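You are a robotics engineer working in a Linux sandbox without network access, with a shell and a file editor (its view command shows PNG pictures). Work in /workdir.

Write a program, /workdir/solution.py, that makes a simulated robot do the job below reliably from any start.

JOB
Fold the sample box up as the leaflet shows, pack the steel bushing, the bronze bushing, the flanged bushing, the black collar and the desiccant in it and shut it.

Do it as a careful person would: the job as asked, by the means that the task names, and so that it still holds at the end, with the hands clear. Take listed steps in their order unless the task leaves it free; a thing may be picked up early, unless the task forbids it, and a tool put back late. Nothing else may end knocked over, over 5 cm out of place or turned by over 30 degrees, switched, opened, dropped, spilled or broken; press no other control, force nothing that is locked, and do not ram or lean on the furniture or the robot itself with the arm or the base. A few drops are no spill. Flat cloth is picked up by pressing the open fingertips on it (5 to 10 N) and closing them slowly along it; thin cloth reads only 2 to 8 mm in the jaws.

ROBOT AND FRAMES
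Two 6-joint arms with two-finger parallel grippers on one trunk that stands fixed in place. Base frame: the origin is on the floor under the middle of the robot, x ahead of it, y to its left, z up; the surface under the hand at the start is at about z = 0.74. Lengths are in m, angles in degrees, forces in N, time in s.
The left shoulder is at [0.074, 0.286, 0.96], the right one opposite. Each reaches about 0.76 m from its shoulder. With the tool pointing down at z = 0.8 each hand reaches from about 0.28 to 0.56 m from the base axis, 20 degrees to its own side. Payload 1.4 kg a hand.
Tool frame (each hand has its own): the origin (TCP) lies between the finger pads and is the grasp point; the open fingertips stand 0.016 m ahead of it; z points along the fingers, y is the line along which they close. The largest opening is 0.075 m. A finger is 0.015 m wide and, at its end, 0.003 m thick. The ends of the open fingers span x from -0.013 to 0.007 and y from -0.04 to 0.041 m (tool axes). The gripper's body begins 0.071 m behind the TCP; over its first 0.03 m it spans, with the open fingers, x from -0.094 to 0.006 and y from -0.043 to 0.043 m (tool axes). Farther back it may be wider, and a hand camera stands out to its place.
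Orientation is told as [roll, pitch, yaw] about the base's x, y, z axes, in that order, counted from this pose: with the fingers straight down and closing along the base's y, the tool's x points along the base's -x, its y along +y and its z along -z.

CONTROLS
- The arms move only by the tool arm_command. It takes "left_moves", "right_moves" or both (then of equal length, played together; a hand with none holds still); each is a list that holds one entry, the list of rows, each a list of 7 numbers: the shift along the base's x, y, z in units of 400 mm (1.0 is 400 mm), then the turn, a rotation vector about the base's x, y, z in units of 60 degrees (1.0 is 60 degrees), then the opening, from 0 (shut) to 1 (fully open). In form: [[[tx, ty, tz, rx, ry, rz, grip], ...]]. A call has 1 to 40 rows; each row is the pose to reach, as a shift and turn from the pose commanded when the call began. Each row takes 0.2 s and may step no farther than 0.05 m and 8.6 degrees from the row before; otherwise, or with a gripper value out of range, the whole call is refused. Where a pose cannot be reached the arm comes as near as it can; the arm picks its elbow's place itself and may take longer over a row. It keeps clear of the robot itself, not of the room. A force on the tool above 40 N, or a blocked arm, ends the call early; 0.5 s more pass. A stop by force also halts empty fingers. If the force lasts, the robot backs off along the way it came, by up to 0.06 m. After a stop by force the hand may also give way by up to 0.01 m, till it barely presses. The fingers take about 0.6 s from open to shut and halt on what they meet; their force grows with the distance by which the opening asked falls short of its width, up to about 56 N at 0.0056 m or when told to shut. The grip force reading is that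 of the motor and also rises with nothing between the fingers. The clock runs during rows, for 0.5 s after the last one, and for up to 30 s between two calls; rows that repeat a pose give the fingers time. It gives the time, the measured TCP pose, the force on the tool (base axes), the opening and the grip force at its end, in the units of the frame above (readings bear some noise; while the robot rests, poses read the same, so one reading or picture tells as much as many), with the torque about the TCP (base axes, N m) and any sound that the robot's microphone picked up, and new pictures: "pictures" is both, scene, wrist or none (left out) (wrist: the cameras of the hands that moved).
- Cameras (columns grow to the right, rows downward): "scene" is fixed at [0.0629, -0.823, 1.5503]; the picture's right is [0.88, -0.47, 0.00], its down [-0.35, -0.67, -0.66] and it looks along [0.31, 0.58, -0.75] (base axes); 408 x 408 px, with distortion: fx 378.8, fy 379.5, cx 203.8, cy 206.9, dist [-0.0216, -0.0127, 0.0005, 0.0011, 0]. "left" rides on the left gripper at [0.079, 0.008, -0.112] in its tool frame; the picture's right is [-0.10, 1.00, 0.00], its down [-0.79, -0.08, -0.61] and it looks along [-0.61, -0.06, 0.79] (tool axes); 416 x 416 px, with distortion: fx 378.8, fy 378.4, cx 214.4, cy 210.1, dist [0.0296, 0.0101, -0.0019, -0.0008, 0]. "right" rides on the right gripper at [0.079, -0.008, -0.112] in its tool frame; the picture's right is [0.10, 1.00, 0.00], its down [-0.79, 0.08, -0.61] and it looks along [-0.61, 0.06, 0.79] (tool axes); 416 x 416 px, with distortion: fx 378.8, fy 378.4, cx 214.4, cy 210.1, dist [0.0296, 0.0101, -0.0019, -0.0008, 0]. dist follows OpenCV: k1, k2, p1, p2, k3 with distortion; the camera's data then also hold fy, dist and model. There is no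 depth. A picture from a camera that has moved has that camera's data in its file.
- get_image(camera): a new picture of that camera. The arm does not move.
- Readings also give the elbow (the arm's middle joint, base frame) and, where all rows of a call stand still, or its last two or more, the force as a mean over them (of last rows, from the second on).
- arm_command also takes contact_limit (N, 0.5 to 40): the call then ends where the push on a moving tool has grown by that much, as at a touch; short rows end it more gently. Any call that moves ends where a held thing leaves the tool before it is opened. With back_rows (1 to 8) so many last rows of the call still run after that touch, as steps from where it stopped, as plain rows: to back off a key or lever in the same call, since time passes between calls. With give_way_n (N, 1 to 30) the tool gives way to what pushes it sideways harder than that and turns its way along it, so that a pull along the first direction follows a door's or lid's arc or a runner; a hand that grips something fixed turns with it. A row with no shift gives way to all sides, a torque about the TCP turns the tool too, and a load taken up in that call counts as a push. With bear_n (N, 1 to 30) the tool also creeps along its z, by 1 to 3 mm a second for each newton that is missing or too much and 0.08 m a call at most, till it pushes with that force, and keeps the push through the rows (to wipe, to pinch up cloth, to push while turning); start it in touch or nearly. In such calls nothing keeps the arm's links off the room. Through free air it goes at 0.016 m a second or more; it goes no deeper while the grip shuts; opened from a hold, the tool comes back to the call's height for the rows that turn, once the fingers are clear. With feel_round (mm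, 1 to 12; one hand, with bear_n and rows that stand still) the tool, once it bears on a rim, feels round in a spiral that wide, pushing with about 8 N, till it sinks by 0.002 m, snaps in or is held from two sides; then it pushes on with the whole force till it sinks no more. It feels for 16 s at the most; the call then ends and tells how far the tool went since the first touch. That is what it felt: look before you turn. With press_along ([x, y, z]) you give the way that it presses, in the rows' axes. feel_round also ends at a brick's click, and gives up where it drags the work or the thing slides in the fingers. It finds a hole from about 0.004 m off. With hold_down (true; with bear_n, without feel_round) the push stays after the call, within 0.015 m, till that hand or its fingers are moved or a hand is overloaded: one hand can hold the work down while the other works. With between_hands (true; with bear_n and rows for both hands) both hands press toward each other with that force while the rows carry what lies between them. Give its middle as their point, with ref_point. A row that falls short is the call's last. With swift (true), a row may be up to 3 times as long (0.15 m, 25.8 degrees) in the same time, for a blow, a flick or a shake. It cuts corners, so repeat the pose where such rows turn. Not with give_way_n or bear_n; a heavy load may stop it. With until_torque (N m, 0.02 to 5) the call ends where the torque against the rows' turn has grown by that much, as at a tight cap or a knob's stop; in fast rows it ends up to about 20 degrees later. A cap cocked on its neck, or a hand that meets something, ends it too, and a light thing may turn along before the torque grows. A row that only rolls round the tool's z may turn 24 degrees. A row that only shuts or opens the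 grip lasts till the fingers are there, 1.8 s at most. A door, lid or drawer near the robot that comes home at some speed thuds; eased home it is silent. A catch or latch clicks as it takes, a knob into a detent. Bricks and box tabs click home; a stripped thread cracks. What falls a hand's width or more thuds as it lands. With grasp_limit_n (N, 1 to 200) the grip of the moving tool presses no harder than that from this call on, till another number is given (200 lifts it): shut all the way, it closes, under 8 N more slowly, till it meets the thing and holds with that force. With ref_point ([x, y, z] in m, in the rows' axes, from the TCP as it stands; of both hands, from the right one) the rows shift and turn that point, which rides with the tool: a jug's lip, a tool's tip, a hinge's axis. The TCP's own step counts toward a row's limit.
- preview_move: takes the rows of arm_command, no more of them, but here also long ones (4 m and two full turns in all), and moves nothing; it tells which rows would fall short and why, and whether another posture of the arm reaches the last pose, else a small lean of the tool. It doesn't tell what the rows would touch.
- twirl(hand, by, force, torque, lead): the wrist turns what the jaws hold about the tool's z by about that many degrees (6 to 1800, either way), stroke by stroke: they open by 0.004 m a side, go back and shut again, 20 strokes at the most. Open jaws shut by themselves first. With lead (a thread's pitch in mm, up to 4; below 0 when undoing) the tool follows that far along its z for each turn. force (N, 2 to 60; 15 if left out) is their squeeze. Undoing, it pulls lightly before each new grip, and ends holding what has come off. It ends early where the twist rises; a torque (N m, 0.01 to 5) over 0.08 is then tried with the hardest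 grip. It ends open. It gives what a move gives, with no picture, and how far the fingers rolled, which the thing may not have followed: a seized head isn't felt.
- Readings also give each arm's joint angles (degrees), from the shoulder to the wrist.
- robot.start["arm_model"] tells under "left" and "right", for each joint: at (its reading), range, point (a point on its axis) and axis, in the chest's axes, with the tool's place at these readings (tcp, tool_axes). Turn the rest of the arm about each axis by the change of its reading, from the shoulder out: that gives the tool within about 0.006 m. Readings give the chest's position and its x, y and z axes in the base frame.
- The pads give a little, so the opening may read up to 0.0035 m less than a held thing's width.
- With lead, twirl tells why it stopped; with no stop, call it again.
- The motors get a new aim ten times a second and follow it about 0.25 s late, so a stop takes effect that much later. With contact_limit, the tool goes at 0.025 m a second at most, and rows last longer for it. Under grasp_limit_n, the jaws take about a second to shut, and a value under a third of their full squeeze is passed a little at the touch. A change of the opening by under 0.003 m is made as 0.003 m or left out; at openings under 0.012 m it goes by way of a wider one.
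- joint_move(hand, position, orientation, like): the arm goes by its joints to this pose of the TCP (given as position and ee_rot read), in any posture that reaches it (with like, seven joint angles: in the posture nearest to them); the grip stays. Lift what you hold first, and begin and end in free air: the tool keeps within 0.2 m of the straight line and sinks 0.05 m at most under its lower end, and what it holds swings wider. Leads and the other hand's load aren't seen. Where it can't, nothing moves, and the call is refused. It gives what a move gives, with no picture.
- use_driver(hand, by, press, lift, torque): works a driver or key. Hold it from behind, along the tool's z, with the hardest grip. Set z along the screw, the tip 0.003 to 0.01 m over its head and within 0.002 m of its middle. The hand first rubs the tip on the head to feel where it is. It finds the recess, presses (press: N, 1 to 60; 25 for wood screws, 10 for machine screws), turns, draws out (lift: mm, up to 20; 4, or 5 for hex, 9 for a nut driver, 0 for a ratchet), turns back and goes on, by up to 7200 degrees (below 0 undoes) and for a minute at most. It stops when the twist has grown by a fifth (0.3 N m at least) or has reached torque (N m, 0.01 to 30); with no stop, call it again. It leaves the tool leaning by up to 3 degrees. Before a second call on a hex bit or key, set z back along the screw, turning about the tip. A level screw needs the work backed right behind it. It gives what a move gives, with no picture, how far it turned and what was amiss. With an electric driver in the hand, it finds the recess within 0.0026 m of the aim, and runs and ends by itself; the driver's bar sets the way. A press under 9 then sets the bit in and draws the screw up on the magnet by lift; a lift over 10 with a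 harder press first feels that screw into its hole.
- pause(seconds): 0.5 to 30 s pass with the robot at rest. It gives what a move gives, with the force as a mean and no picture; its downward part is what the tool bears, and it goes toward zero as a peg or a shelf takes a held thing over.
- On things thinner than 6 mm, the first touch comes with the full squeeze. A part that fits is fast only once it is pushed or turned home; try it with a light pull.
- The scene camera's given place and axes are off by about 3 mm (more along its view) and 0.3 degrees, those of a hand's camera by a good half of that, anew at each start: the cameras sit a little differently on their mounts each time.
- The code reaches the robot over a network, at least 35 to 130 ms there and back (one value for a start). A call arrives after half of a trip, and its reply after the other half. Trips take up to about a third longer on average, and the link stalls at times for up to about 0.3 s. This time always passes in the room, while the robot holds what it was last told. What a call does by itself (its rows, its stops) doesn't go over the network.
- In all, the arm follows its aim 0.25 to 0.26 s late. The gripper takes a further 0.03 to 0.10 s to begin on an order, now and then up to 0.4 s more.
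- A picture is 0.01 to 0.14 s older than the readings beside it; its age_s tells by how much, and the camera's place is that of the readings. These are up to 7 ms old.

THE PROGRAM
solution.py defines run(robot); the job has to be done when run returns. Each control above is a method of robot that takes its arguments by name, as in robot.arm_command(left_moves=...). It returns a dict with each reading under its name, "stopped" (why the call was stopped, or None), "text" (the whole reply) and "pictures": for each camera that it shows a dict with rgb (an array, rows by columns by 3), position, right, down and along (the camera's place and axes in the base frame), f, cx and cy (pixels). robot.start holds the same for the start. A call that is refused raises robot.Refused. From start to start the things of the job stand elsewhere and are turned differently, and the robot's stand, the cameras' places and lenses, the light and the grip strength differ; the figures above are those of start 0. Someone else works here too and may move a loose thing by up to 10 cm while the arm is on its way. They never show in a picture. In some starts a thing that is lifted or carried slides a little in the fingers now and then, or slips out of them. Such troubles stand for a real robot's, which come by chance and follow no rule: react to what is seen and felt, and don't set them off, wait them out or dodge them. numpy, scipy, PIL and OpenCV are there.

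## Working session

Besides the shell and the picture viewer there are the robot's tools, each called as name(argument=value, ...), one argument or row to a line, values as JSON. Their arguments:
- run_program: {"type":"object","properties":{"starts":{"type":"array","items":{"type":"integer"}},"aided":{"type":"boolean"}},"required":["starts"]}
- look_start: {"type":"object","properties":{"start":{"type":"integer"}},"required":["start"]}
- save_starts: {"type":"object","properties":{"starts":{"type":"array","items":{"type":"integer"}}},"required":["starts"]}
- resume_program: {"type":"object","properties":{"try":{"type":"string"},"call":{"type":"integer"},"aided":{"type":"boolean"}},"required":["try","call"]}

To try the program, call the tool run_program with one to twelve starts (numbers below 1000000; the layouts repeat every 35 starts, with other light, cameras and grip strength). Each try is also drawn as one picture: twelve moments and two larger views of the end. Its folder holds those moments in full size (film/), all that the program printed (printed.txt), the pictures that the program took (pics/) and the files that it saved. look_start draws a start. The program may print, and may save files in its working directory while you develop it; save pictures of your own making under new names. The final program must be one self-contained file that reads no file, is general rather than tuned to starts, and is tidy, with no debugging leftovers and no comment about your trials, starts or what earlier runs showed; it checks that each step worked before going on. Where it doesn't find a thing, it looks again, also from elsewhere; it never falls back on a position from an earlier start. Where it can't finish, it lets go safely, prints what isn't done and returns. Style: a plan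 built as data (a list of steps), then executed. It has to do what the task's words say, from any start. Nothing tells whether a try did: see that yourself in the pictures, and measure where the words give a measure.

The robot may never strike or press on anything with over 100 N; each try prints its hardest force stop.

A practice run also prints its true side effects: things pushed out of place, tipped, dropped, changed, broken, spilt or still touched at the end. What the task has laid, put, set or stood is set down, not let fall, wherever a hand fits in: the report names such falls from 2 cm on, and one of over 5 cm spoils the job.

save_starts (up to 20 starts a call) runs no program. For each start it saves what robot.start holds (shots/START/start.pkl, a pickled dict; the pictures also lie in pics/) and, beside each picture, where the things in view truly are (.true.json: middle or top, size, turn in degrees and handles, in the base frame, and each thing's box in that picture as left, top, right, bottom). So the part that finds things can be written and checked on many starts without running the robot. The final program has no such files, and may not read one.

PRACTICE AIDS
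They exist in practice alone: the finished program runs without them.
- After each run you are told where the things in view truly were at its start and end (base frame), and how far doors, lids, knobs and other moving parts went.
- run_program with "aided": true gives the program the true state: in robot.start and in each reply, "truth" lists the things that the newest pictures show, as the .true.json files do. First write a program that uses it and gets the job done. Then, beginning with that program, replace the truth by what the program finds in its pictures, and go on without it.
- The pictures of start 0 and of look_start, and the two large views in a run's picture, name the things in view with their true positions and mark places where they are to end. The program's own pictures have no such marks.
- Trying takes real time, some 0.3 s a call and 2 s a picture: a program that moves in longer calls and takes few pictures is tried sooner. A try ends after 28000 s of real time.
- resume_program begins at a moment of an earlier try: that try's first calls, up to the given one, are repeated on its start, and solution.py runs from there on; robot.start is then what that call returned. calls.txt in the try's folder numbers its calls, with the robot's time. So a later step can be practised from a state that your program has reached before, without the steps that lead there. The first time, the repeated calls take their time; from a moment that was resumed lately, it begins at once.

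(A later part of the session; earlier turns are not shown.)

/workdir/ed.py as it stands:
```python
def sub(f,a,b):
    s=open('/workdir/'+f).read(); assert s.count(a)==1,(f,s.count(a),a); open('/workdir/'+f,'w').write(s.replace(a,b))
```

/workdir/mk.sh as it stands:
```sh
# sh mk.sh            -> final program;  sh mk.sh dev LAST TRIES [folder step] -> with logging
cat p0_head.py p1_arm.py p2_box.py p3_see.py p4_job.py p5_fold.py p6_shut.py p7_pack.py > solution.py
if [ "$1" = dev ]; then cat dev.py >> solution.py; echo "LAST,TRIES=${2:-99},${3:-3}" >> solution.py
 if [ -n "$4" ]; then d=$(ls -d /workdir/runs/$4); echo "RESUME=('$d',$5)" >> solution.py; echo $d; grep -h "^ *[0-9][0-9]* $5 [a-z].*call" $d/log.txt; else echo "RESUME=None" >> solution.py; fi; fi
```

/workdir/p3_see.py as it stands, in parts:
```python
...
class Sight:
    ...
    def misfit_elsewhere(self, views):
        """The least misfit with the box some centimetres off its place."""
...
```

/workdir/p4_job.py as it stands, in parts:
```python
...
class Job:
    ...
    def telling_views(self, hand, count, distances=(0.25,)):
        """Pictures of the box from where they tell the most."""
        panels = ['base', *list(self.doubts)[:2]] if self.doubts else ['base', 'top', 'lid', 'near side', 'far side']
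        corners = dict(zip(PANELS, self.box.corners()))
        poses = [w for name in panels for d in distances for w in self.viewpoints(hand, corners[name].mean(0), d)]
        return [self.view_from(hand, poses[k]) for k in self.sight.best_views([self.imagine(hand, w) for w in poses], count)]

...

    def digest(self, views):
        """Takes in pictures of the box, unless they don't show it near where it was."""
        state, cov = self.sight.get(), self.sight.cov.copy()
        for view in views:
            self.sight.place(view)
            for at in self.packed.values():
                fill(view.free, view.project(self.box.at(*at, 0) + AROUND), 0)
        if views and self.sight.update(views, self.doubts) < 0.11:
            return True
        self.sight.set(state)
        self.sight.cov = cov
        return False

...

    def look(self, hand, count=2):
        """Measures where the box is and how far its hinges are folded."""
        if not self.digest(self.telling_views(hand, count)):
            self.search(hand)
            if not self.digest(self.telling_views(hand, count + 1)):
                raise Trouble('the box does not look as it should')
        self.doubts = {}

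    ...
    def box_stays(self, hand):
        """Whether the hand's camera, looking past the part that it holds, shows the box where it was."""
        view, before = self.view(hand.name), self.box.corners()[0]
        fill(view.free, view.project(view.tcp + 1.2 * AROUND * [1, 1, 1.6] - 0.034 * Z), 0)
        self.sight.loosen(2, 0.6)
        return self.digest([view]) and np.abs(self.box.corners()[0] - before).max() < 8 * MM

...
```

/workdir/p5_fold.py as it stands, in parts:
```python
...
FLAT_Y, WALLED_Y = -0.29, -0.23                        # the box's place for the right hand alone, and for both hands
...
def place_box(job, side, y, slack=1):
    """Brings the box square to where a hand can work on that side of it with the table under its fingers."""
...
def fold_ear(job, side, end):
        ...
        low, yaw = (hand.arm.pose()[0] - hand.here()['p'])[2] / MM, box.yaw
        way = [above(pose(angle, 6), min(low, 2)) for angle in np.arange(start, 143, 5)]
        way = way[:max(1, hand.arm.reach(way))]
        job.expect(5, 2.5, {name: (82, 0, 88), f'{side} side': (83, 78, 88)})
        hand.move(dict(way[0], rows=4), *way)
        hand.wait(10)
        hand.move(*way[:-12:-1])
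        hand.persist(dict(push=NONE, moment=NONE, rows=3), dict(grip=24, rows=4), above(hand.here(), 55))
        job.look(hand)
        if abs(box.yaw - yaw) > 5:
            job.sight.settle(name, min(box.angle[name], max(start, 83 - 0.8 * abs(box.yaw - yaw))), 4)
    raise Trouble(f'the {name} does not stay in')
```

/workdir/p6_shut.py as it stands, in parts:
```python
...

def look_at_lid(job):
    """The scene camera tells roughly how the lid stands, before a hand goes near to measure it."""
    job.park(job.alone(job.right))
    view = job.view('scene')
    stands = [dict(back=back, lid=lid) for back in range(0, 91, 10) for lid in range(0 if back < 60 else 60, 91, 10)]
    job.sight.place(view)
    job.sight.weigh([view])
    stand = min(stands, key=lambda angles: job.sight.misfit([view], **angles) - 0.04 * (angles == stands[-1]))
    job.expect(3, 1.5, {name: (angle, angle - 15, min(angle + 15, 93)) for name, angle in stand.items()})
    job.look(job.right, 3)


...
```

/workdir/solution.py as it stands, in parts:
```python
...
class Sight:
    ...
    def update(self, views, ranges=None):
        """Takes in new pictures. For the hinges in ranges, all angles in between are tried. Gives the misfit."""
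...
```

```bash
cd /workdir && cat > e9.py <<'EOF'
from ed import sub
sub('p4_job.py', '''    def digest(self, views):
        """Takes in pictures of the box, unless they don't show it near where it was."""''',
'''    def digest(self, views, wary=False):
        """Takes in pictures of the box, unless they don't show it near where it was or, if wary, suit another place better."""''')
sub('p4_job.py', '''        if views and self.sight.update(views, self.doubts) < 0.11:
            return True
''', '''        misfit = self.sight.update(views, self.doubts) if views else 1
        if misfit < 0.11 and not (wary and misfit > 0.035 and self.sight.misfit_elsewhere(views) < 0.8 * misfit):
            return True
''')
sub('p4_job.py', '''    def look(self, hand, count=2):''', '''    def look(self, hand, count=2, wary=False):''')
sub('p4_job.py', '''        if not self.digest(self.telling_views(hand, count)):''', '''        if not self.digest(self.telling_views(hand, count), wary):''')
sub('p4_job.py', '''        return self.digest([view]) and np.abs''', '''        return self.digest([view], wary=True) and np.abs''')
sub('p7_pack.py', '''    job.look(hand)
    place_box(job, 'far', WALLED_Y, slack=2.5)
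    poses''', '''    job.look(hand, wary=True)
    place_box(job, 'far', WALLED_Y, slack=2.5)
    poses''')
sub('p6_shut.py', '''def look_at_lid(job):''', '''def look_at_lid(job, seated):''')
sub('p6_shut.py', '''    stands = [dict(back=back, lid=lid) for back in range(0, 91, 10) for lid in range(0 if back < 60 else 60, 91, 10)]
''', '''    stands = [dict(back=back, lid=lid) for back in range(0, 91, 10) for lid in range(0, 91, 10) if back < 60 or (lid >= 60) == seated]
''')
sub('p6_shut.py', '''0.04 * (angles == stands[-1]))''', '''0.04 * (angles == dict(back=90, lid=90)))''')
sub('p6_shut.py', '''    look_at_lid(job)
''', '''    look_at_lid(job, seated)
''')
EOF
python e9.py && grep -n "look_at_lid\|digest" p*.py dev.py dry.py; sed -n 55,100p p5_fold.py; sh mk.sh && python -m py_compile solution.py && python -m pyflakes solution.py; (time python dry.py 27 5) 2>&1 | tail -12
```

```text
p4_job.py:122:    def digest(self, views, wary=False):
p4_job.py:149:        if not self.digest(self.telling_views(hand, count), wary):
p4_job.py:151:            if not self.digest(self.telling_views(hand, count + 1)):
p4_job.py:161:            if not self.digest([self.view(hand.name)]):
p4_job.py:173:        return self.digest([view], wary=True) and np.abs(self.box.corners()[0] - before).max() < 8 * MM
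p5_fold.py:23:    if not job.digest(views):
p5_fold.py:59:    job.digest([job.view('scene')])
p6_shut.py:115:def look_at_lid(job, seated):
p6_shut.py:251:    look_at_lid(job, seated)
dev.py:38:_digest,_spot,_attempt,_view,_choose=Job.digest,Job.spot_parts,attempt,Job.view,Hand.choose
dev.py:42:def dev_digest(job,views):
dev.py:43:    if not views: log('  no views'); return _digest(job,views)
dev.py:46:    ok=_digest(job,views); del job.sight.update; b=job.box
dev.py:66:Job.view,Job.digest,Job.spot_parts,Hand.choose=dev_view,dev_digest,dev_spot,dev_choose
dry.py:41:    Job.search=search; Job.view=view; Job.digest=lambda j,v:True; Sight.find_fingertips=lambda s,v:0
    hand.persist(dict(way[0], rows=2), *way[1:], dict(rows=2), step=0.014)
    hand.move(dict(push=NONE, rows=2), above(way[-1], 90, push=NONE))
    job.expect(8 + 100 * np.linalg.norm(shift), 1.5 + 0.25 * abs(spin))
    box.origin, box.yaw = goal, box.yaw + 0.8 * spin
    job.digest([job.view('scene')])


def slide(job, goal, *names):
    """Pinches the first of these sides in reach, which stands it upright, and slides the box by it to the goal, if there is one."""
    hand, box = job.right, job.box
    grasp = lambda z: wall.free(26 * cos(wall.start), z, 0, grip=36)
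    moved = lambda w: dict(p=w['p'], R=w['R']) if goal is None else dict(p=goal + box.local(w['p']) * MM, R=box.R.T @ w['R'])
    for name in names:
        wall = Crease(job, name)
        if wall.choose(lambda: [grasp(70), grasp(26), moved(grasp(27)), moved(grasp(70))]) == 4:
            break
    job.arrive(hand, lambda: grasp(64))
    hand.move(grasp(26))
    hand.pinch(25, 1, 7, name)
    if goal is not None:
        hand.move(moved(grasp(27)), step=0.015, twist=3, settle=1)
    hand.jaws(30)
    hand.move(moved(grasp(80)))
    if goal is not None:
        box.origin, box.yaw = goal, 0.
    front = box.angle['front']
    job.expect(4, 2, {name: (max(83, wall.start), 80, 90), **({'front': (front, front - 20, front + 4)} if 5 < front < 70 else {})})


def place_box(job, side, y, slack=1):
    """Brings the box square to where a hand can work on that side of it with the table under its fingers."""
    x = {'far': FAR_X + job.right.arm.shift[0],
         'near': np.clip(job.table_edge + 0.127, NEAR_X + job.right.arm.shift[0], 0.445) + job.standoff,
         'front': min(NEAR_X + job.left.arm.shift[0], job.table_edge + 0.21) + job.standoff}[side]
    walled = job.box.angle['far side'] > 70
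    for _ in range(6):
        if (np.abs([*job.box.origin[:2] - (x, y), job.box.yaw]) < slack * np.array([0.013, 0.016, 5 if walled else 15])).all():
            return
        job.alone(job.right)
        if walled:
            slide(job, np.array([x, y, TABLE]), *[name for name in ('far side', 'near side') if job.box.angle[name] > 70])
        else:
            drag(job, np.array([x, y, TABLE]))
        job.look(job.right)
    raise Trouble('the box does not slide into place')

         ~~~~^^^^^^^^
  File "p7_pack", line 160, in pack
  File "/workdir/dry.py", line 53, in carry
    pe=Hand.persist; Hand.persist=lambda h,*w,**k:(P.__setitem__(name,goal),pe(h,*w,**k))[1]; ok=_carry(job,name,hand,pick,place,goal,floor); Hand.persist=pe; tilt=np.degrees(np.arccos(-pick['R'][2,2]))
                                                                                                 ~~~~~~^^^^^^^^^^^^^^^^^^^^^^^^^^^^^^^^^^^^^
  File "p7_pack", line 85, in carry
  File "p4_job", line 173, in box_stays
TypeError: <lambda>() got an unexpected keyword argument 'wary'

real	0m17.750s
user	0m17.831s
sys	0m0.116s
python3.13: No module named pyflakes
```

```bash
cd /workdir && sed -i 's/Job.digest=lambda j,v:True/Job.digest=lambda j,v,wary=False:True/' dry.py && sed -i 's/def dev_digest(job,views):/def dev_digest(job,views,wary=False):/; s/ok=_digest(job,views);/ok=_digest(job,views,wary);/' dev.py && (python dry.py 27 2>&1 | tail -4 | cut -c1-250) & cd /workdir; sleep 1; python dry.py 5 2>&1 | tail -4 | cut -c1-250; wait; sh mk.sh; python -m py_compile solution.py; mkdir -p old/c135; cp p?_*.py old/c135/; cp solution.py old/final_135.py; grep -n -i "dev\b\|SHOVE\|truth\|open(\|pickle\|debug\|print(" solution.py; head -56 solution.py
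```

```text
   reach 25 3 3
   !! the lid does not stay shut <module>:59/close_lid:253 [ -22.   21.   90.   78.   68. -111.]
27 shut the lid TROUBLE the lid does not stay shut
27 done t2397 n735 p173 cpu56
   reach 25 3 3
   !! the lid does not stay shut <module>:59/close_lid:253 [ 10.  24. 105.  51.  89.  47.]
5 shut the lid TROUBLE the lid does not stay shut
5 done t2409 n756 p176 cpu56
1893:            print(f'Stopped: {trouble}. Not done: ' + '; '.join(entry[0] for entry in PLAN[number:]) + '.')
"""Folds the sample box from its flat blank, packs the five parts and shuts the lid."""
import contextlib
import copy
import functools
import re
from collections import namedtuple

import cv2
import numpy as np
from scipy.optimize import linear_sum_assignment
from scipy.spatial.transform import Rotation as Rot

X, Y, Z = np.eye(3)
MM = 0.001
TABLE = 0.74
DOWN = np.diag([-1., 1, -1])
TIP = np.array([0, 0, 0.016])
OPEN = 75.
NONE = np.zeros(3)


class Trouble(Exception):
    """A step cannot go on."""


class Stopped(Trouble):
    """The robot ended a move early, on the way to the way point with this number."""

    def __init__(self, why, way_point):
        super().__init__(why)
        self.way_point = way_point


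def cos(deg): return np.cos(np.radians(deg))
def sin(deg): return np.sin(np.radians(deg))
def unit(v): return np.asarray(v, float) / np.linalg.norm(v)
def angle_of(x, y): return np.degrees(np.arctan2(y, x))
def rotvec(R): return Rot.from_matrix(R).as_rotvec()
def from_rpy(rpy): return Rot.from_euler('xyz', rpy, degrees=True).as_matrix() @ DOWN
def to_rpy(R): return Rot.from_matrix(R @ DOWN).as_euler('xyz', degrees=True)


def about(a, rad):
    """Rotation about the unit axis a."""
    K = np.array([[0, -a[2], a[1]], [a[2], 0, -a[0]], [-a[1], a[0], 0]])
    return np.eye(3) + np.sin(rad) * K + (1 - np.cos(rad)) * K @ K


def turn(axis, deg): return about(unit(axis), np.radians(deg))
def facing(heading, tilt): return turn(Z, heading) @ turn(Y, -tilt) @ DOWN
def above(w, mm, **more): return dict(w, p=w['p'] + mm * MM * Z, **more)
def drawn_back(w, mm, **more): return dict(w, p=w['p'] - mm * MM * w['R'][:, 2], **more)


# ---------------------------------------------------------------- arms
```

run_program(
  starts=[170,171,172,173,174,175,176,177,178,186,191,202],
  aided=false,
)

```text
start 170: the program ran to its end; ended at 2840 s after 1052 calls; force stops 1, the hardest at 40 N; side effects: none; picture: runs/135_start170/film.png
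truly, at the start (base frame, m): sample box middle [0.477, -0.087, 0.741], turned -159.0 degrees; steel bushing middle [0.38, 0.265, 0.75], turned 158.0 degrees; sample box inside top [0.478, -0.088, 0.743], turned -159.0 degrees; bronze bushing middle [0.357, 0.099, 0.75], turned 123.0 degrees; flanged bushing middle [0.654, 0.285, 0.75], turned 128.0 degrees; black collar middle [0.456, 0.153, 0.748], turned -142.0 degrees; desiccant middle [0.529, 0.292, 0.75], turned 172.0 degrees; sample box right front ear middle [0.326, -0.03, 0.741], turned to -0.0 degrees (shut 90.0, open 0.0); sample box right side middle [0.365, -0.131, 0.741], turned to 0.0 degrees (shut 90.0, open 0.0); sample box wall top middle [0.429, 0.036, 0.741], turned to -0.0 degrees (shut 90.0, open 0.0); sample box front wall middle [0.438, 0.011, 0.741], turned to -0.0 degrees (shut 90.0, open 0.0); sample box inner wall middle [0.419, 0.061, 0.741], turned to 0.0 degrees (shut 90.0, open 0.0); sample box right back ear middle [0.404, -0.228, 0.741], turned to 0.0 degrees (shut 90.0, open 0.0); sample box left front ear middle [0.549, 0.057, 0.741], turned to -0.0 degrees (shut 90.0, open 0.0); sample box back wall middle [0.515, -0.185, 0.741], turned to -0.0 degrees (shut 90.0, open 0.0); sample box left side middle [0.589, -0.043, 0.741], turned to 0.0 degrees (shut 90.0, open 0.0)
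truly, at the end (base frame, m): sample box middle [0.411, -0.238, 0.741], turned 179.0 degrees; steel bushing middle [0.412, -0.213, 0.753], turned 74.0 degrees; flanged bushing middle [0.435, -0.27, 0.753], turned 38.0 degrees; desiccant middle [0.357, -0.209, 0.753], turned 82.0 degrees; sample box right back ear middle [0.339, -0.315, 0.765], turned to 89.5 degrees (shut 90.0, open 0.0); sample box back wall middle [0.409, -0.32, 0.765], turned to 88.9 degrees (shut 90.0, open 0.0); sample box right lid wing middle [0.318, -0.24, 0.767], turned to 87.8 degrees (shut 90.0, open 0.0); sample box right side middle [0.315, -0.236, 0.765], turned to 89.8 degrees (shut 90.0, open 0.0); sample box lid middle [0.411, -0.244, 0.785], turned to 93.5 degrees (shut 90.0, open 0.0); sample box wall top middle [0.413, -0.16, 0.788], turned to 94.9 degrees (shut 90.0, open 0.0); sample box left side middle [0.508, -0.24, 0.765], turned to 89.8 degrees (shut 90.0, open 0.0); sample box inner wall middle [0.413, -0.164, 0.765], turned to 84.2 degrees (shut 90.0, open 0.0); sample box front wall middle [0.413, -0.157, 0.765], turned to 89.4 degrees (shut 90.0, open 0.0)
truly, parts that move: sample box right front ear turns from 90 (shut) to 0 (open) degrees: -0 at the start, -19.1 to 139.4 on the way, 89.6 at the end; sample box right side turns from 90 (shut) to 0 (open) degrees: 0 at the start, 0 to 142.8 on the way, 89.8 at the end; sample box wall top turns from 90 (shut) to 0 (open) degrees: -0 at the start, -0.1 to 127.4 on the way, 94.9 at the end; sample box front wall turns from 90 (shut) to 0 (open) degrees: -0 at the start, -0.3 to 90.9 on the way, 89.4 at the end; sample box inner wall turns from 90 (shut) to 0 (open) degrees: 0 at the start, -0.8 to 109.1 on the way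, 84.2 at the end; sample box right back ear turns from 90 (shut) to 0 (open) degrees: 0 at the start, -19 to 138.8 on the way, 89.5 at the end; sample box left front ear turns from 90 (shut) to 0 (open) degrees: -0 at the start, -11.9 to 139.9 on the way, 89.6 at the end; sample box back wall turns from 90 (shut) to 0 (open) degrees: -0 at the start, -0.9 to 90.5 on the way, 88.9 at the end

start 171: the program ran to its end; ended at 2533 s after 959 calls; force stops 0; side effects: none; picture: runs/135_start171/film.png
truly, at the start (base frame, m): sample box middle [0.414, -0.118, 0.741], turned 148.0 degrees; steel bushing middle [0.407, 0.137, 0.75], turned -97.0 degrees; sample box inside top [0.413, -0.12, 0.743], turned 148.0 degrees; bronze bushing middle [0.654, 0.119, 0.75], turned -25.0 degrees; flanged bushing middle [0.502, 0.284, 0.75], turned -65.0 degrees; black collar middle [0.49, 0.194, 0.748], turned 87.0 degrees; desiccant middle [0.381, 0.206, 0.75], turned -153.0 degrees; sample box right side middle [0.311, -0.056, 0.741], turned to 0.0 degrees (shut 90.0, open 0.0); sample box right back ear middle [0.257, -0.145, 0.741], turned to 0.0 degrees (shut 90.0, open 0.0); sample box right front ear middle [0.368, 0.036, 0.741], turned to -0.0 degrees (shut 90.0, open 0.0); sample box back wall middle [0.359, -0.208, 0.741], turned to -0.0 degrees (shut 90.0, open 0.0); sample box right lid wing middle [0.211, -0.238, 0.741], turned to 0.0 degrees (shut 90.0, open 0.0); sample box front wall middle [0.469, -0.029, 0.741], turned to -0.0 degrees (shut 90.0, open 0.0); sample box wall top middle [0.483, -0.006, 0.741], turned to -0.0 degrees (shut 90.0, open 0.0); sample box inner wall middle [0.497, 0.017, 0.741], turned to -0.0 degrees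 (shut 90.0, open 0.0); sample box lid middle [0.306, -0.293, 0.741], turned to -0.0 degrees (shut 90.0, open 0.0)
truly, at the end (base frame, m): sample box middle [0.395, -0.227, 0.741], turned -180.0 degrees; steel bushing middle [0.389, -0.203, 0.753], turned -134.0 degrees; bronze bushing middle [0.448, -0.204, 0.753], turned -97.0 degrees; flanged bushing middle [0.42, -0.259, 0.753], turned -169.0 degrees; desiccant middle [0.344, -0.2, 0.753], turned 135.0 degrees; sample box right back ear middle [0.325, -0.306, 0.765], turned to 89.5 degrees (shut 90.0, open 0.0); sample box back wall middle [0.395, -0.309, 0.765], turned to 88.7 degrees (shut 90.0, open 0.0); sample box right lid wing middle [0.302, -0.231, 0.767], turned to 87.7 degrees (shut 90.0, open 0.0); sample box right side middle [0.298, -0.227, 0.765], turned to 89.5 degrees (shut 90.0, open 0.0); sample box lid middle [0.395, -0.233, 0.785], turned to 93.8 degrees (shut 90.0, open 0.0); sample box left side middle [0.491, -0.227, 0.765], turned to 89.5 degrees (shut 90.0, open 0.0); sample box wall top middle [0.394, -0.149, 0.789], turned to 89.0 degrees (shut 90.0, open 0.0); sample box inner wall middle [0.394, -0.152, 0.766], turned to 90.2 degrees (shut 90.0, open 0.0); sample box front wall middle [0.394, -0.145, 0.765], turned to 89.4 degrees (shut 90.0, open 0.0)
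truly, parts that move: sample box right side turns from 90 (shut) to 0 (open) degrees: 0 at the start, 0 to 143.6 on the way, 89.5 at the end; sample box right back ear turns from 90 (shut) to 0 (open) degrees: 0 at the start, -21.2 to 139 on the way, 89.5 at the end; sample box right front ear turns from 90 (shut) to 0 (open) degrees: -0 at the start, -21.3 to 139.5 on the way, 89.6 at the end; sample box back wall turns from 90 (shut) to 0 (open) degrees: -0 at the start, -0.5 to 90.5 on the way, 88.7 at the end; sample box right lid wing turns from 90 (shut) to 0 (open) degrees: 0 at the start, 0 to 142 on the way, 87.7 at the end; sample box front wall turns from 90 (shut) to 0 (open) degrees: -0 at the start, -1.1 to 90.7 on the way, 89.4 at the end; sample box wall top turns from 90 (shut) to 0 (open) degrees: -0 at the start, -0 to 90.3 on the way, 89 at the end; sample box inner wall turns from 90 (shut) to 0 (open) degrees: -0 at the start, -1.2 to 123.6 on the way, 90.2 at the end

start 172: the program ran to its end; ended at 2465 s after 926 calls; force stops 1, the hardest at 40 N; side effects: none; picture: runs/135_start172/film.png
truly, at the start (base frame, m): sample box middle [0.382, -0.256, 0.741], turned -172.0 degrees; steel bushing middle [0.268, 0.098, 0.75], turned -40.0 degrees; sample box inside top [0.382, -0.257, 0.743], turned -172.0 degrees; bronze bushing middle [0.516, 0.017, 0.75], turned -109.0 degrees; flanged bushing middle [0.572, 0.117, 0.75], turned 25.0 degrees; black collar middle [0.588, -0.007, 0.748], turned 123.0 degrees; desiccant middle [0.315, 0.185, 0.75], turned 156.0 degrees; sample box right front ear middle [0.248, -0.165, 0.741], turned to -0.0 degrees (shut 90.0, open 0.0); sample box inner wall middle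 [0.36, -0.099, 0.741], turned to 0.0 degrees (shut 90.0, open 0.0); sample box wall top middle [0.364, -0.125, 0.741], turned to -0.0 degrees (shut 90.0, open 0.0); sample box front wall middle [0.367, -0.151, 0.741], turned to -0.0 degrees (shut 90.0, open 0.0); sample box right side middle [0.263, -0.272, 0.741], turned to 0.0 degrees (shut 90.0, open 0.0); sample box left front ear middle [0.486, -0.133, 0.741], turned to -0.0 degrees (shut 90.0, open 0.0); sample box right back ear middle [0.277, -0.376, 0.741], turned to 0.0 degrees (shut 90.0, open 0.0); sample box left side middle [0.501, -0.239, 0.741], turned to 0.0 degrees (shut 90.0, open 0.0); sample box back wall middle [0.396, -0.36, 0.741], turned to -0.0 degrees (shut 90.0, open 0.0)
truly, at the end (base frame, m): sample box middle [0.377, -0.23, 0.741], turned 178.0 degrees; bronze bushing middle [0.425, -0.206, 0.753], turned -131.0 degrees; desiccant middle [0.327, -0.201, 0.753], turned 88.0 degrees; sample box right back ear middle [0.304, -0.306, 0.765], turned to 89.6 degrees (shut 90.0, open 0.0); sample box back wall middle [0.374, -0.312, 0.765], turned to 89.9 degrees (shut 90.0, open 0.0); sample box lid middle [0.377, -0.235, 0.785], turned to 92.5 degrees (shut 90.0, open 0.0); sample box right lid wing middle [0.284, -0.23, 0.767], turned to 87.8 degrees (shut 90.0, open 0.0); sample box right side middle [0.28, -0.227, 0.765], turned to 89.7 degrees (shut 90.0, open 0.0); sample box left side middle [0.473, -0.233, 0.765], turned to 89.7 degrees (shut 90.0, open 0.0); sample box wall top middle [0.379, -0.152, 0.788], turned to 93.2 degrees (shut 90.0, open 0.0); sample box inner wall middle [0.379, -0.156, 0.765], turned to 85.9 degrees (shut 90.0, open 0.0); sample box front wall middle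 [0.379, -0.149, 0.765], turned to 89.4 degrees (shut 90.0, open 0.0)
truly, parts that move: sample box right front ear turns from 90 (shut) to 0 (open) degrees: -0 at the start, -20.6 to 138.8 on the way, 89.6 at the end; sample box inner wall turns from 90 (shut) to 0 (open) degrees: 0 at the start, -0.7 to 122.9 on the way, 85.9 at the end; sample box wall top turns from 90 (shut) to 0 (open) degrees: -0 at the start, -0 to 94.8 on the way, 93.2 at the end; sample box front wall turns from 90 (shut) to 0 (open) degrees: -0 at the start, -1.1 to 90.6 on the way, 89.4 at the end; sample box right side turns from 90 (shut) to 0 (open) degrees: 0 at the start, 0 to 143.4 on the way, 89.7 at the end; sample box left front ear turns from 90 (shut) to 0 (open) degrees: -0 at the start, -11.4 to 139.2 on the way, 89.6 at the end; sample box right back ear turns from 90 (shut) to 0 (open) degrees: 0 at the start, -20.6 to 138.2 on the way, 89.6 at the end; sample box left side turns from 90 (shut) to 0 (open) degrees: 0 at the start, 0 to 141.5 on the way, 89.7 at the end

start 173: the program ran to its end; ended at 2612 s after 997 calls; force stops 0; side effects: none; picture: runs/135_start173/film.png
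truly, at the start (base frame, m): sample box middle [0.369, -0.282, 0.741], turned 175.0 degrees; steel bushing middle [0.371, 0.169, 0.75], turned 85.0 degrees; sample box inside top [0.369, -0.284, 0.743], turned 175.0 degrees; bronze bushing middle [0.411, -0.073, 0.75], turned -29.0 degrees; black collar middle [0.305, -0.048, 0.748], turned 125.0 degrees; desiccant middle [0.392, 0.085, 0.75], turned -80.0 degrees; sample box back wall middle [0.359, -0.387, 0.741], turned to -0.0 degrees (shut 90.0, open 0.0); sample box front wall middle [0.378, -0.177, 0.741], turned to -0.0 degrees (shut 90.0, open 0.0); sample box left side middle [0.488, -0.293, 0.741], turned to 0.0 degrees (shut 90.0, open 0.0); sample box right side middle [0.249, -0.271, 0.741], turned to 0.0 degrees (shut 90.0, open 0.0); sample box wall top middle [0.381, -0.151, 0.741], turned to -0.0 degrees (shut 90.0, open 0.0); sample box left back ear middle [0.479, -0.398, 0.741], turned to 0.0 degrees (shut 90.0, open 0.0); sample box right back ear middle [0.24, -0.376, 0.741], turned to 0.0 degrees (shut 90.0, open 0.0); sample box inner wall middle [0.383, -0.124, 0.741], turned to 0.0 degrees (shut 90.0, open 0.0); sample box left front ear middle [0.498, -0.186, 0.741], turned to -0.0 degrees (shut 90.0, open 0.0); sample box right front ear middle [0.259, -0.164, 0.741], turned to -0.0 degrees (shut 90.0, open 0.0)
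truly, at the end (base frame, m): sample box middle [0.419, -0.229, 0.741], turned 177.0 degrees; steel bushing middle [0.411, -0.204, 0.753], turned 39.0 degrees; sample box inside top [0.418, -0.23, 0.743], turned 177.0 degrees; bronze bushing middle [0.472, -0.207, 0.753], turned -164.0 degrees; flanged bushing middle [0.441, -0.261, 0.753], turned 31.0 degrees; black collar middle [0.382, -0.257, 0.751], turned 70.0 degrees; sample box right back ear middle [0.344, -0.303, 0.765], turned to 89.5 degrees (shut 90.0, open 0.0); sample box back wall middle [0.414, -0.311, 0.765], turned to 89.0 degrees (shut 90.0, open 0.0); sample box right lid wing middle [0.326, -0.228, 0.767], turned to 87.7 degrees (shut 90.0, open 0.0); sample box right side middle [0.322, -0.224, 0.765], turned to 89.5 degrees (shut 90.0, open 0.0); sample box lid middle [0.418, -0.235, 0.785], turned to 93.5 degrees (shut 90.0, open 0.0); sample box wall top middle [0.423, -0.15, 0.789], turned to 88.7 degrees (shut 90.0, open 0.0); sample box left side middle [0.515, -0.234, 0.765], turned to 89.5 degrees (shut 90.0, open 0.0); sample box front wall middle [0.423, -0.147, 0.765], turned to 89.4 degrees (shut 90.0, open 0.0)
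truly, parts that move: sample box back wall turns from 90 (shut) to 0 (open) degrees: -0 at the start, -0.5 to 90.5 on the way, 89 at the end; sample box front wall turns from 90 (shut) to 0 (open) degrees: -0 at the start, -1.7 to 90.6 on the way, 89.4 at the end; sample box left side turns from 90 (shut) to 0 (open) degrees: 0 at the start, 0 to 146.4 on the way, 89.5 at the end; sample box right side turns from 90 (shut) to 0 (open) degrees: 0 at the start, 0 to 142.1 on the way, 89.5 at the end; sample box wall top turns from 90 (shut) to 0 (open) degrees: -0 at the start, -0.1 to 89.5 on the way, 88.7 at the end; sample box left back ear turns from 90 (shut) to 0 (open) degrees: 0 at the start, -24.7 to 137.8 on the way, 89.5 at the end; sample box right back ear turns from 90 (shut) to 0 (open) degrees: 0 at the start, -17 to 139.7 on the way, 89.5 at the end; sample box inner wall turns from 90 (shut) to 0 (open) degrees: 0 at the start, -1 to 124.2 on the way, 90.4 at the end

start 174: the program ran to its end; ended at 3073 s after 1129 calls; force stops 0; side effects: none; picture: runs/135_start174/film.png
truly, at the start (base frame, m): sample box middle [0.407, -0.271, 0.741], turned -170.0 degrees; steel bushing middle [0.327, -0.066, 0.75], turned -66.0 degrees; sample box inside top [0.407, -0.273, 0.743], turned -170.0 degrees; bronze bushing middle [0.478, 0.116, 0.75], turned 13.0 degrees; flanged bushing middle [0.53, 0.003, 0.75], turned 57.0 degrees; black collar middle [0.578, -0.077, 0.748], turned 94.0 degrees; desiccant middle [0.665, 0.015, 0.75], turned 141.0 degrees; sample box right front ear middle [0.271, -0.185, 0.741], turned to -0.0 degrees (shut 90.0, open 0.0); sample box right side middle [0.289, -0.291, 0.741], turned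 to 0.0 degrees (shut 90.0, open 0.0); sample box front wall middle [0.39, -0.167, 0.741], turned to -0.0 degrees (shut 90.0, open 0.0); sample box wall top middle [0.385, -0.141, 0.741], turned to -0.0 degrees (shut 90.0, open 0.0); sample box inner wall middle [0.381, -0.115, 0.741], turned to 0.0 degrees (shut 90.0, open 0.0); sample box right back ear middle [0.306, -0.394, 0.741], turned to 0.0 degrees (shut 90.0, open 0.0); sample box back wall middle [0.425, -0.375, 0.741], turned to -0.0 degrees (shut 90.0, open 0.0); sample box left front ear middle [0.508, -0.145, 0.741], turned to -0.0 degrees (shut 90.0, open 0.0); sample box left side middle [0.526, -0.251, 0.741], turned to 0.0 degrees (shut 90.0, open 0.0)
truly, at the end (base frame, m): sample box middle [0.411, -0.234, 0.741], turned -180.0 degrees; black collar middle [0.371, -0.265, 0.751], turned 71.0 degrees; desiccant middle [0.362, -0.209, 0.753], turned 41.0 degrees; sample box right back ear middle [0.341, -0.312, 0.765], turned to 89.6 degrees (shut 90.0, open 0.0); sample box back wall middle [0.411, -0.316, 0.765], turned to 90.0 degrees (shut 90.0, open 0.0); sample box right lid wing middle [0.318, -0.237, 0.767], turned to 87.8 degrees (shut 90.0, open 0.0); sample box right side middle [0.315, -0.234, 0.765], turned to 89.7 degrees (shut 90.0, open 0.0); sample box lid middle [0.411, -0.239, 0.785], turned to 92.5 degrees (shut 90.0, open 0.0); sample box wall top middle [0.411, -0.155, 0.788], turned to 94.1 degrees (shut 90.0, open 0.0); sample box left side middle [0.508, -0.234, 0.765], turned to 89.7 degrees (shut 90.0, open 0.0); sample box front wall middle [0.411, -0.152, 0.765], turned to 89.4 degrees (shut 90.0, open 0.0)
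truly, parts that move: sample box right front ear turns from 90 (shut) to 0 (open) degrees: -0 at the start, -19.8 to 138.8 on the way, 89.6 at the end; sample box right side turns from 90 (shut) to 0 (open) degrees: 0 at the start, 0 to 143.1 on the way, 89.7 at the end; sample box front wall turns from 90 (shut) to 0 (open) degrees: -0 at the start, -0.3 to 90.7 on the way, 89.4 at the end; sample box wall top turns from 90 (shut) to 0 (open) degrees: -0 at the start, -0 to 97.3 on the way, 94.1 at the end; sample box inner wall turns from 90 (shut) to 0 (open) degrees: 0 at the start, -0.8 to 109.6 on the way, 85 at the end; sample box right back ear turns from 90 (shut) to 0 (open) degrees: 0 at the start, -19.7 to 138.8 on the way, 89.6 at the end; sample box back wall turns from 90 (shut) to 0 (open) degrees: -0 at the start, -0.8 to 90 on the way, 90 at the end; sample box left front ear turns from 90 (shut) to 0 (open) degrees: -0 at the start, -24 to 138.3 on the way, 89.6 at the end

start 175: the program ran to its end; ended at 2510 s after 935 calls; force stops 1, the hardest at 40 N; side effects: none; picture: runs/135_start175/film.png
truly, at the start (base frame, m): sample box middle [0.381, -0.292, 0.741], turned 169.0 degrees; steel bushing middle [0.461, 0.037, 0.75], turned -98.0 degrees; sample box inside top [0.381, -0.293, 0.743], turned 169.0 degrees; bronze bushing middle [0.49, -0.059, 0.75], turned 61.0 degrees; flanged bushing middle [0.338, 0.009, 0.75], turned -151.0 degrees; black collar middle [0.26, 0.018, 0.748], turned 171.0 degrees; desiccant middle [0.666, -0.082, 0.75], turned -46.0 degrees; sample box front wall middle [0.402, -0.189, 0.741], turned to -0.0 degrees (shut 90.0, open 0.0); sample box right side middle [0.264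, -0.268, 0.741], turned to 0.0 degrees (shut 90.0, open 0.0); sample box wall top middle [0.407, -0.162, 0.741], turned to -0.0 degrees (shut 90.0, open 0.0); sample box back wall middle [0.361, -0.395, 0.741], turned to -0.0 degrees (shut 90.0, open 0.0); sample box left side middle [0.499, -0.315, 0.741], turned to 0.0 degrees (shut 90.0, open 0.0); sample box right front ear middle [0.285, -0.163, 0.741], turned to -0.0 degrees (shut 90.0, open 0.0); sample box inner wall middle [0.412, -0.136, 0.741], turned to 0.0 degrees (shut 90.0, open 0.0); sample box left front ear middle [0.52, -0.21, 0.741], turned to -0.0 degrees (shut 90.0, open 0.0); sample box right back ear middle [0.243, -0.371, 0.741], turned to 0.0 degrees (shut 90.0, open 0.0)
truly, at the end (base frame, m): steel bushing middle [0.387, -0.199, 0.753], turned -125.0 degrees; bronze bushing middle [0.436, -0.203, 0.753], turned 24.0 degrees; flanged bushing middle [0.413, -0.255, 0.753], turned 144.0 degrees; desiccant middle [0.338, -0.195, 0.753], turned -67.0 degrees; sample box right back ear middle [0.32, -0.303, 0.765], turned to 89.4 degrees (shut 90.0, open 0.0); sample box back wall middle [0.39, -0.308, 0.765], turned to 88.0 degrees (shut 90.0, open 0.0); sample box right lid wing middle [0.299, -0.228, 0.767], turned to 87.8 degrees (shut 90.0, open 0.0); sample box lid middle [0.391, -0.232, 0.785], turned to 94.4 degrees (shut 90.0, open 0.0); sample box right side middle [0.295, -0.224, 0.765], turned to 89.8 degrees (shut 90.0, open 0.0); sample box left side middle [0.488, -0.228, 0.765], turned to 89.8 degrees (shut 90.0, open 0.0); sample box wall top middle [0.393, -0.147, 0.788], turned to 94.7 degrees (shut 90.0, open 0.0); sample box inner wall middle [0.393, -0.151, 0.765],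 turned to 84.5 degrees (shut 90.0, open 0.0); leaflet middle [0.698, -0.393, 0.873], turned -96.0 degrees
truly, parts that move: sample box front wall turns from 90 (shut) to 0 (open) degrees: -0 at the start, -0.4 to 91 on the way, 89.4 at the end; sample box right side turns from 90 (shut) to 0 (open) degrees: 0 at the start, 0 to 142.3 on the way, 89.8 at the end; sample box wall top turns from 90 (shut) to 0 (open) degrees: -0 at the start, -0.1 to 99.4 on the way, 94.7 at the end; sample box back wall turns from 90 (shut) to 0 (open) degrees: -0 at the start, -1 to 88.1 on the way, 88 at the end; sample box left side turns from 90 (shut) to 0 (open) degrees: 0 at the start, 0 to 141.5 on the way, 89.8 at the end; sample box right front ear turns from 90 (shut) to 0 (open) degrees: -0 at the start, -17.7 to 138.9 on the way, 89.6 at the end; sample box inner wall turns from 90 (shut) to 0 (open) degrees: 0 at the start, -1.1 to 110 on the way, 84.5 at the end; sample box left front ear turns from 90 (shut) to 0 (open) degrees: -0 at the start, -11.4 to 139.2 on the way, 89.6 at the end

start 176: the program ran to its end; ended at 2718 s after 1011 calls; force stops 0; side effects: none; picture: runs/135_start176/film.png
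truly, at the start (base frame, m): sample box middle [0.434, -0.156, 0.741], turned 153.0 degrees; steel bushing middle [0.429, 0.216, 0.75], turned -69.0 degrees; sample box inside top [0.433, -0.157, 0.743], turned 153.0 degrees; bronze bushing middle [0.329, 0.265, 0.75], turned -7.0 degrees; flanged bushing middle [0.389, 0.115, 0.75], turned -10.0 degrees; black collar middle [0.444, 0.329, 0.748], turned -153.0 degrees; desiccant middle [0.3, 0.065, 0.75], turned 136.0 degrees; sample box right side middle [0.327, -0.102, 0.741], turned to 0.0 degrees (shut 90.0, open 0.0); sample box right front ear middle [0.375, -0.006, 0.741], turned to -0.0 degrees (shut 90.0, open 0.0); sample box right back ear middle [0.28, -0.195, 0.741], turned to 0.0 degrees (shut 90.0, open 0.0); sample box front wall middle [0.482, -0.062, 0.741], turned to -0.0 degrees (shut 90.0, open 0.0); sample box wall top middle [0.494, -0.038, 0.741], turned to -0.0 degrees (shut 90.0, open 0.0); sample box back wall middle [0.387, -0.25, 0.741], turned to -0.0 degrees (shut 90.0, open 0.0); sample box right lid wing middle [0.242, -0.292, 0.741], turned to 0.0 degrees (shut 90.0, open 0.0); sample box inner wall middle [0.506, -0.014, 0.741], turned to 0.0 degrees (shut 90.0, open 0.0); sample box lid middle [0.342, -0.339, 0.741], turned to 0.0 degrees (shut 90.0, open 0.0)
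truly, at the end (base frame, m): sample box middle [0.392, -0.234, 0.741], turned -180.0 degrees; black collar middle [0.357, -0.264, 0.751], turned 99.0 degrees; sample box right back ear middle [0.322, -0.313, 0.765], turned to 89.4 degrees (shut 90.0, open 0.0); sample box back wall middle [0.392, -0.317, 0.765], turned to 87.3 degrees (shut 90.0, open 0.0); sample box right lid wing middle [0.299, -0.239, 0.77], turned to 87.8 degrees (shut 90.0, open 0.0); sample box lid middle [0.392, -0.241, 0.788], turned to 93.1 degrees (shut 90.0, open 0.0); sample box right side middle [0.295, -0.234, 0.765], turned to 89.8 degrees (shut 90.0, open 0.0); sample box wall top middle [0.391, -0.156, 0.788], turned to 94.9 degrees (shut 90.0, open 0.0); sample box left side middle [0.488, -0.234, 0.765], turned to 89.8 degrees (shut 90.0, open 0.0); sample box front wall middle [0.391, -0.152, 0.765], turned to 89.4 degrees (shut 90.0, open 0.0)
truly, parts that move: sample box right side turns from 90 (shut) to 0 (open) degrees: 0 at the start, 0 to 144.1 on the way, 89.8 at the end; sample box right front ear turns from 90 (shut) to 0 (open) degrees: -0 at the start, -22.5 to 139.8 on the way, 89.6 at the end; sample box right back ear turns from 90 (shut) to 0 (open) degrees: 0 at the start, -22.4 to 139.1 on the way, 89.4 at the end; sample box front wall turns from 90 (shut) to 0 (open) degrees: -0 at the start, -0.8 to 90.7 on the way, 89.4 at the end; sample box wall top turns from 90 (shut) to 0 (open) degrees: -0 at the start, -0 to 127.6 on the way, 94.9 at the end; sample box back wall turns from 90 (shut) to 0 (open) degrees: -0 at the start, -0.6 to 89 on the way, 87.3 at the end; sample box right lid wing turns from 90 (shut) to 0 (open) degrees: 0 at the start,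 0 to 148.7 on the way, 87.8 at the end; sample box inner wall turns from 90 (shut) to 0 (open) degrees: 0 at the start, -0.7 to 109.4 on the way, 84.2 at the end

start 177: the program ran to its end; ended at 2643 s after 957 calls; force stops 0; side effects: none; picture: runs/135_start177/film.png
truly, at the start (base frame, m): sample box middle [0.512, -0.194, 0.741], turned -166.0 degrees; steel bushing middle [0.413, 0.176, 0.75], turned -48.0 degrees; sample box inside top [0.512, -0.196, 0.743], turned -166.0 degrees; bronze bushing middle [0.375, 0.106, 0.75], turned -72.0 degrees; flanged bushing middle [0.494, 0.367, 0.75], turned -14.0 degrees; black collar middle [0.538, 0.107, 0.748], turned 38.0 degrees; desiccant middle [0.461, 0.087, 0.75], turned 81.0 degrees; sample box right front ear middle [0.37, -0.118, 0.741], turned to -0.0 degrees (shut 90.0, open 0.0); sample box right side middle [0.395, -0.223, 0.741], turned to 0.0 degrees (shut 90.0, open 0.0); sample box wall top middle [0.48, -0.066, 0.741], turned to -0.0 degrees (shut 90.0, open 0.0); sample box front wall middle [0.487, -0.092, 0.741], turned to -0.0 degrees (shut 90.0, open 0.0); sample box inner wall middle [0.474, -0.04, 0.741], turned to 0.0 degrees (shut 90.0, open 0.0); sample box right back ear middle [0.42, -0.325, 0.741], turned to 0.0 degrees (shut 90.0, open 0.0); sample box back wall middle [0.537, -0.297, 0.741], turned to -0.0 degrees (shut 90.0, open 0.0); sample box left front ear middle [0.603, -0.061, 0.741], turned to -0.0 degrees (shut 90.0, open 0.0); sample box left side middle [0.628, -0.166, 0.741], turned to 0.0 degrees (shut 90.0, open 0.0)
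truly, at the end (base frame, m): sample box middle [0.399, -0.225, 0.741], turned 177.0 degrees; steel bushing middle [0.401, -0.198, 0.753], turned -123.0 degrees; bronze bushing middle [0.455, -0.199, 0.753], turned 140.0 degrees; flanged bushing middle [0.423, -0.256, 0.753], turned -131.0 degrees; black collar middle [0.372, -0.253, 0.751], turned -138.0 degrees; sample box right back ear middle [0.325, -0.299, 0.765], turned to 89.6 degrees (shut 90.0, open 0.0); sample box back wall middle [0.395, -0.306, 0.765], turned to 89.8 degrees (shut 90.0, open 0.0); sample box right lid wing middle [0.307, -0.223, 0.767], turned to 87.8 degrees (shut 90.0, open 0.0); sample box lid middle [0.399, -0.23, 0.785], turned to 92.7 degrees (shut 90.0, open 0.0); sample box right side middle [0.303, -0.22, 0.765], turned to 89.8 degrees (shut 90.0, open 0.0); sample box left side middle [0.496, -0.23, 0.765], turned to 89.8 degrees (shut 90.0, open 0.0); sample box wall top middle [0.404, -0.146, 0.788], turned to 94.7 degrees (shut 90.0, open 0.0); sample box inner wall middle [0.403, -0.15, 0.765], turned to 84.4 degrees (shut 90.0, open 0.0); sample box front wall middle [0.404, -0.143, 0.765], turned to 89.4 degrees (shut 90.0, open 0.0)
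truly, parts that move: sample box right front ear turns from 90 (shut) to 0 (open) degrees: -0 at the start, -22.9 to 138.7 on the way, 89.6 at the end; sample box right side turns from 90 (shut) to 0 (open) degrees: 0 at the start, 0 to 144.2 on the way, 89.8 at the end; sample box wall top turns from 90 (shut) to 0 (open) degrees: -0 at the start, -0.1 to 97.7 on the way, 94.7 at the end; sample box front wall turns from 90 (shut) to 0 (open) degrees: -0 at the start, -0.7 to 90.6 on the way, 89.4 at the end; sample box inner wall turns from 90 (shut) to 0 (open) degrees: 0 at the start, -0.7 to 109.3 on the way, 84.4 at the end; sample box right back ear turns from 90 (shut) to 0 (open) degrees: 0 at the start, -22.9 to 138.8 on the way, 89.6 at the end; sample box back wall turns from 90 (shut) to 0 (open) degrees: -0 at the start, -0.6 to 90.5 on the way, 89.8 at the end; sample box left front ear turns from 90 (shut) to 0 (open) degrees: -0 at the start, -12.4 to 138.3 on the way, 89.6 at the end

start 178: the program ran to its end; ended at 2726 s after 1022 calls; force stops 0; side effects: none; picture: runs/135_start178/film.png
truly, at the start (base frame, m): sample box middle [0.475, -0.254, 0.741], turned -177.0 degrees; steel bushing middle [0.459, 0.196, 0.75], turned -119.0 degrees; sample box inside top [0.475, -0.255, 0.743], turned -177.0 degrees; bronze bushing middle [0.541, 0.221, 0.75], turned 93.0 degrees; flanged bushing middle [0.418, 0.117, 0.75], turned -21.0 degrees; black collar middle [0.676, -0.056, 0.748], turned -53.0 degrees; desiccant middle [0.6, 0.054, 0.75], turned -130.0 degrees; sample box right front ear middle [0.35, -0.152, 0.741], turned to -0.0 degrees (shut 90.0, open 0.0); sample box right side middle [0.355, -0.26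, 0.741], turned to 0.0 degrees (shut 90.0, open 0.0); sample box wall top middle [0.469, -0.122, 0.741], turned to -0.0 degrees (shut 90.0, open 0.0); sample box front wall middle [0.47, -0.149, 0.741], turned to -0.0 degrees (shut 90.0, open 0.0); sample box inner wall middle [0.468, -0.095, 0.741], turned to 0.0 degrees (shut 90.0, open 0.0); sample box right back ear middle [0.36, -0.364, 0.741], turned to 0.0 degrees (shut 90.0, open 0.0); sample box left front ear middle [0.59, -0.141, 0.741], turned to -0.0 degrees (shut 90.0, open 0.0); sample box back wall middle [0.48, -0.359, 0.741], turned to -0.0 degrees (shut 90.0, open 0.0); sample box left side middle [0.595, -0.248, 0.741], turned to 0.0 degrees (shut 90.0, open 0.0)
truly, at the end (base frame, m): sample box inside top [0.388, -0.228, 0.743], turned 178.0 degrees; sample box right back ear middle [0.316, -0.302, 0.765], turned to 89.4 degrees (shut 90.0, open 0.0); sample box back wall middle [0.385, -0.309, 0.765], turned to 87.3 degrees (shut 90.0, open 0.0); sample box lid middle [0.388, -0.233, 0.787], turned to 93.6 degrees (shut 90.0, open 0.0); sample box right lid wing middle [0.295, -0.227, 0.769], turned to 87.8 degrees (shut 90.0, open 0.0); sample box right side middle [0.292, -0.223, 0.765], turned to 89.8 degrees (shut 90.0, open 0.0); sample box left side middle [0.485, -0.229, 0.765], turned to 89.8 degrees (shut 90.0, open 0.0); sample box wall top middle [0.391, -0.148, 0.788], turned to 94.8 degrees (shut 90.0, open 0.0); sample box inner wall middle [0.39, -0.151, 0.765], turned to 84.3 degrees (shut 90.0, open 0.0); sample box front wall middle [0.391, -0.144, 0.765], turned to 89.4 degrees (shut 90.0, open 0.0)
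truly, parts that move: sample box right front ear turns from 90 (shut) to 0 (open) degrees: -0 at the start, -16.6 to 139.4 on the way, 89.6 at the end; sample box right side turns from 90 (shut) to 0 (open) degrees: 0 at the start, 0 to 141.9 on the way, 89.8 at the end; sample box wall top turns from 90 (shut) to 0 (open) degrees: -0 at the start, -0.1 to 104.1 on the way, 94.8 at the end; sample box front wall turns from 90 (shut) to 0 (open) degrees: -0 at the start, -0.3 to 90.5 on the way, 89.4 at the end; sample box inner wall turns from 90 (shut) to 0 (open) degrees: 0 at the start, -0.9 to 109.4 on the way, 84.3 at the end; sample box right back ear turns from 90 (shut) to 0 (open) degrees: 0 at the start, -16.6 to 138.8 on the way, 89.4 at the end; sample box left front ear turns from 90 (shut) to 0 (open) degrees: -0 at the start, -24 to 138.4 on the way, 89.6 at the end; sample box back wall turns from 90 (shut) to 0 (open) degrees: -0 at the start, -1 to 90 on the way, 87.3 at the end

start 186: the program ran to its end; ended at 2764 s after 1057 calls; force stops 0; side effects: none; picture: runs/135_start186/film.png
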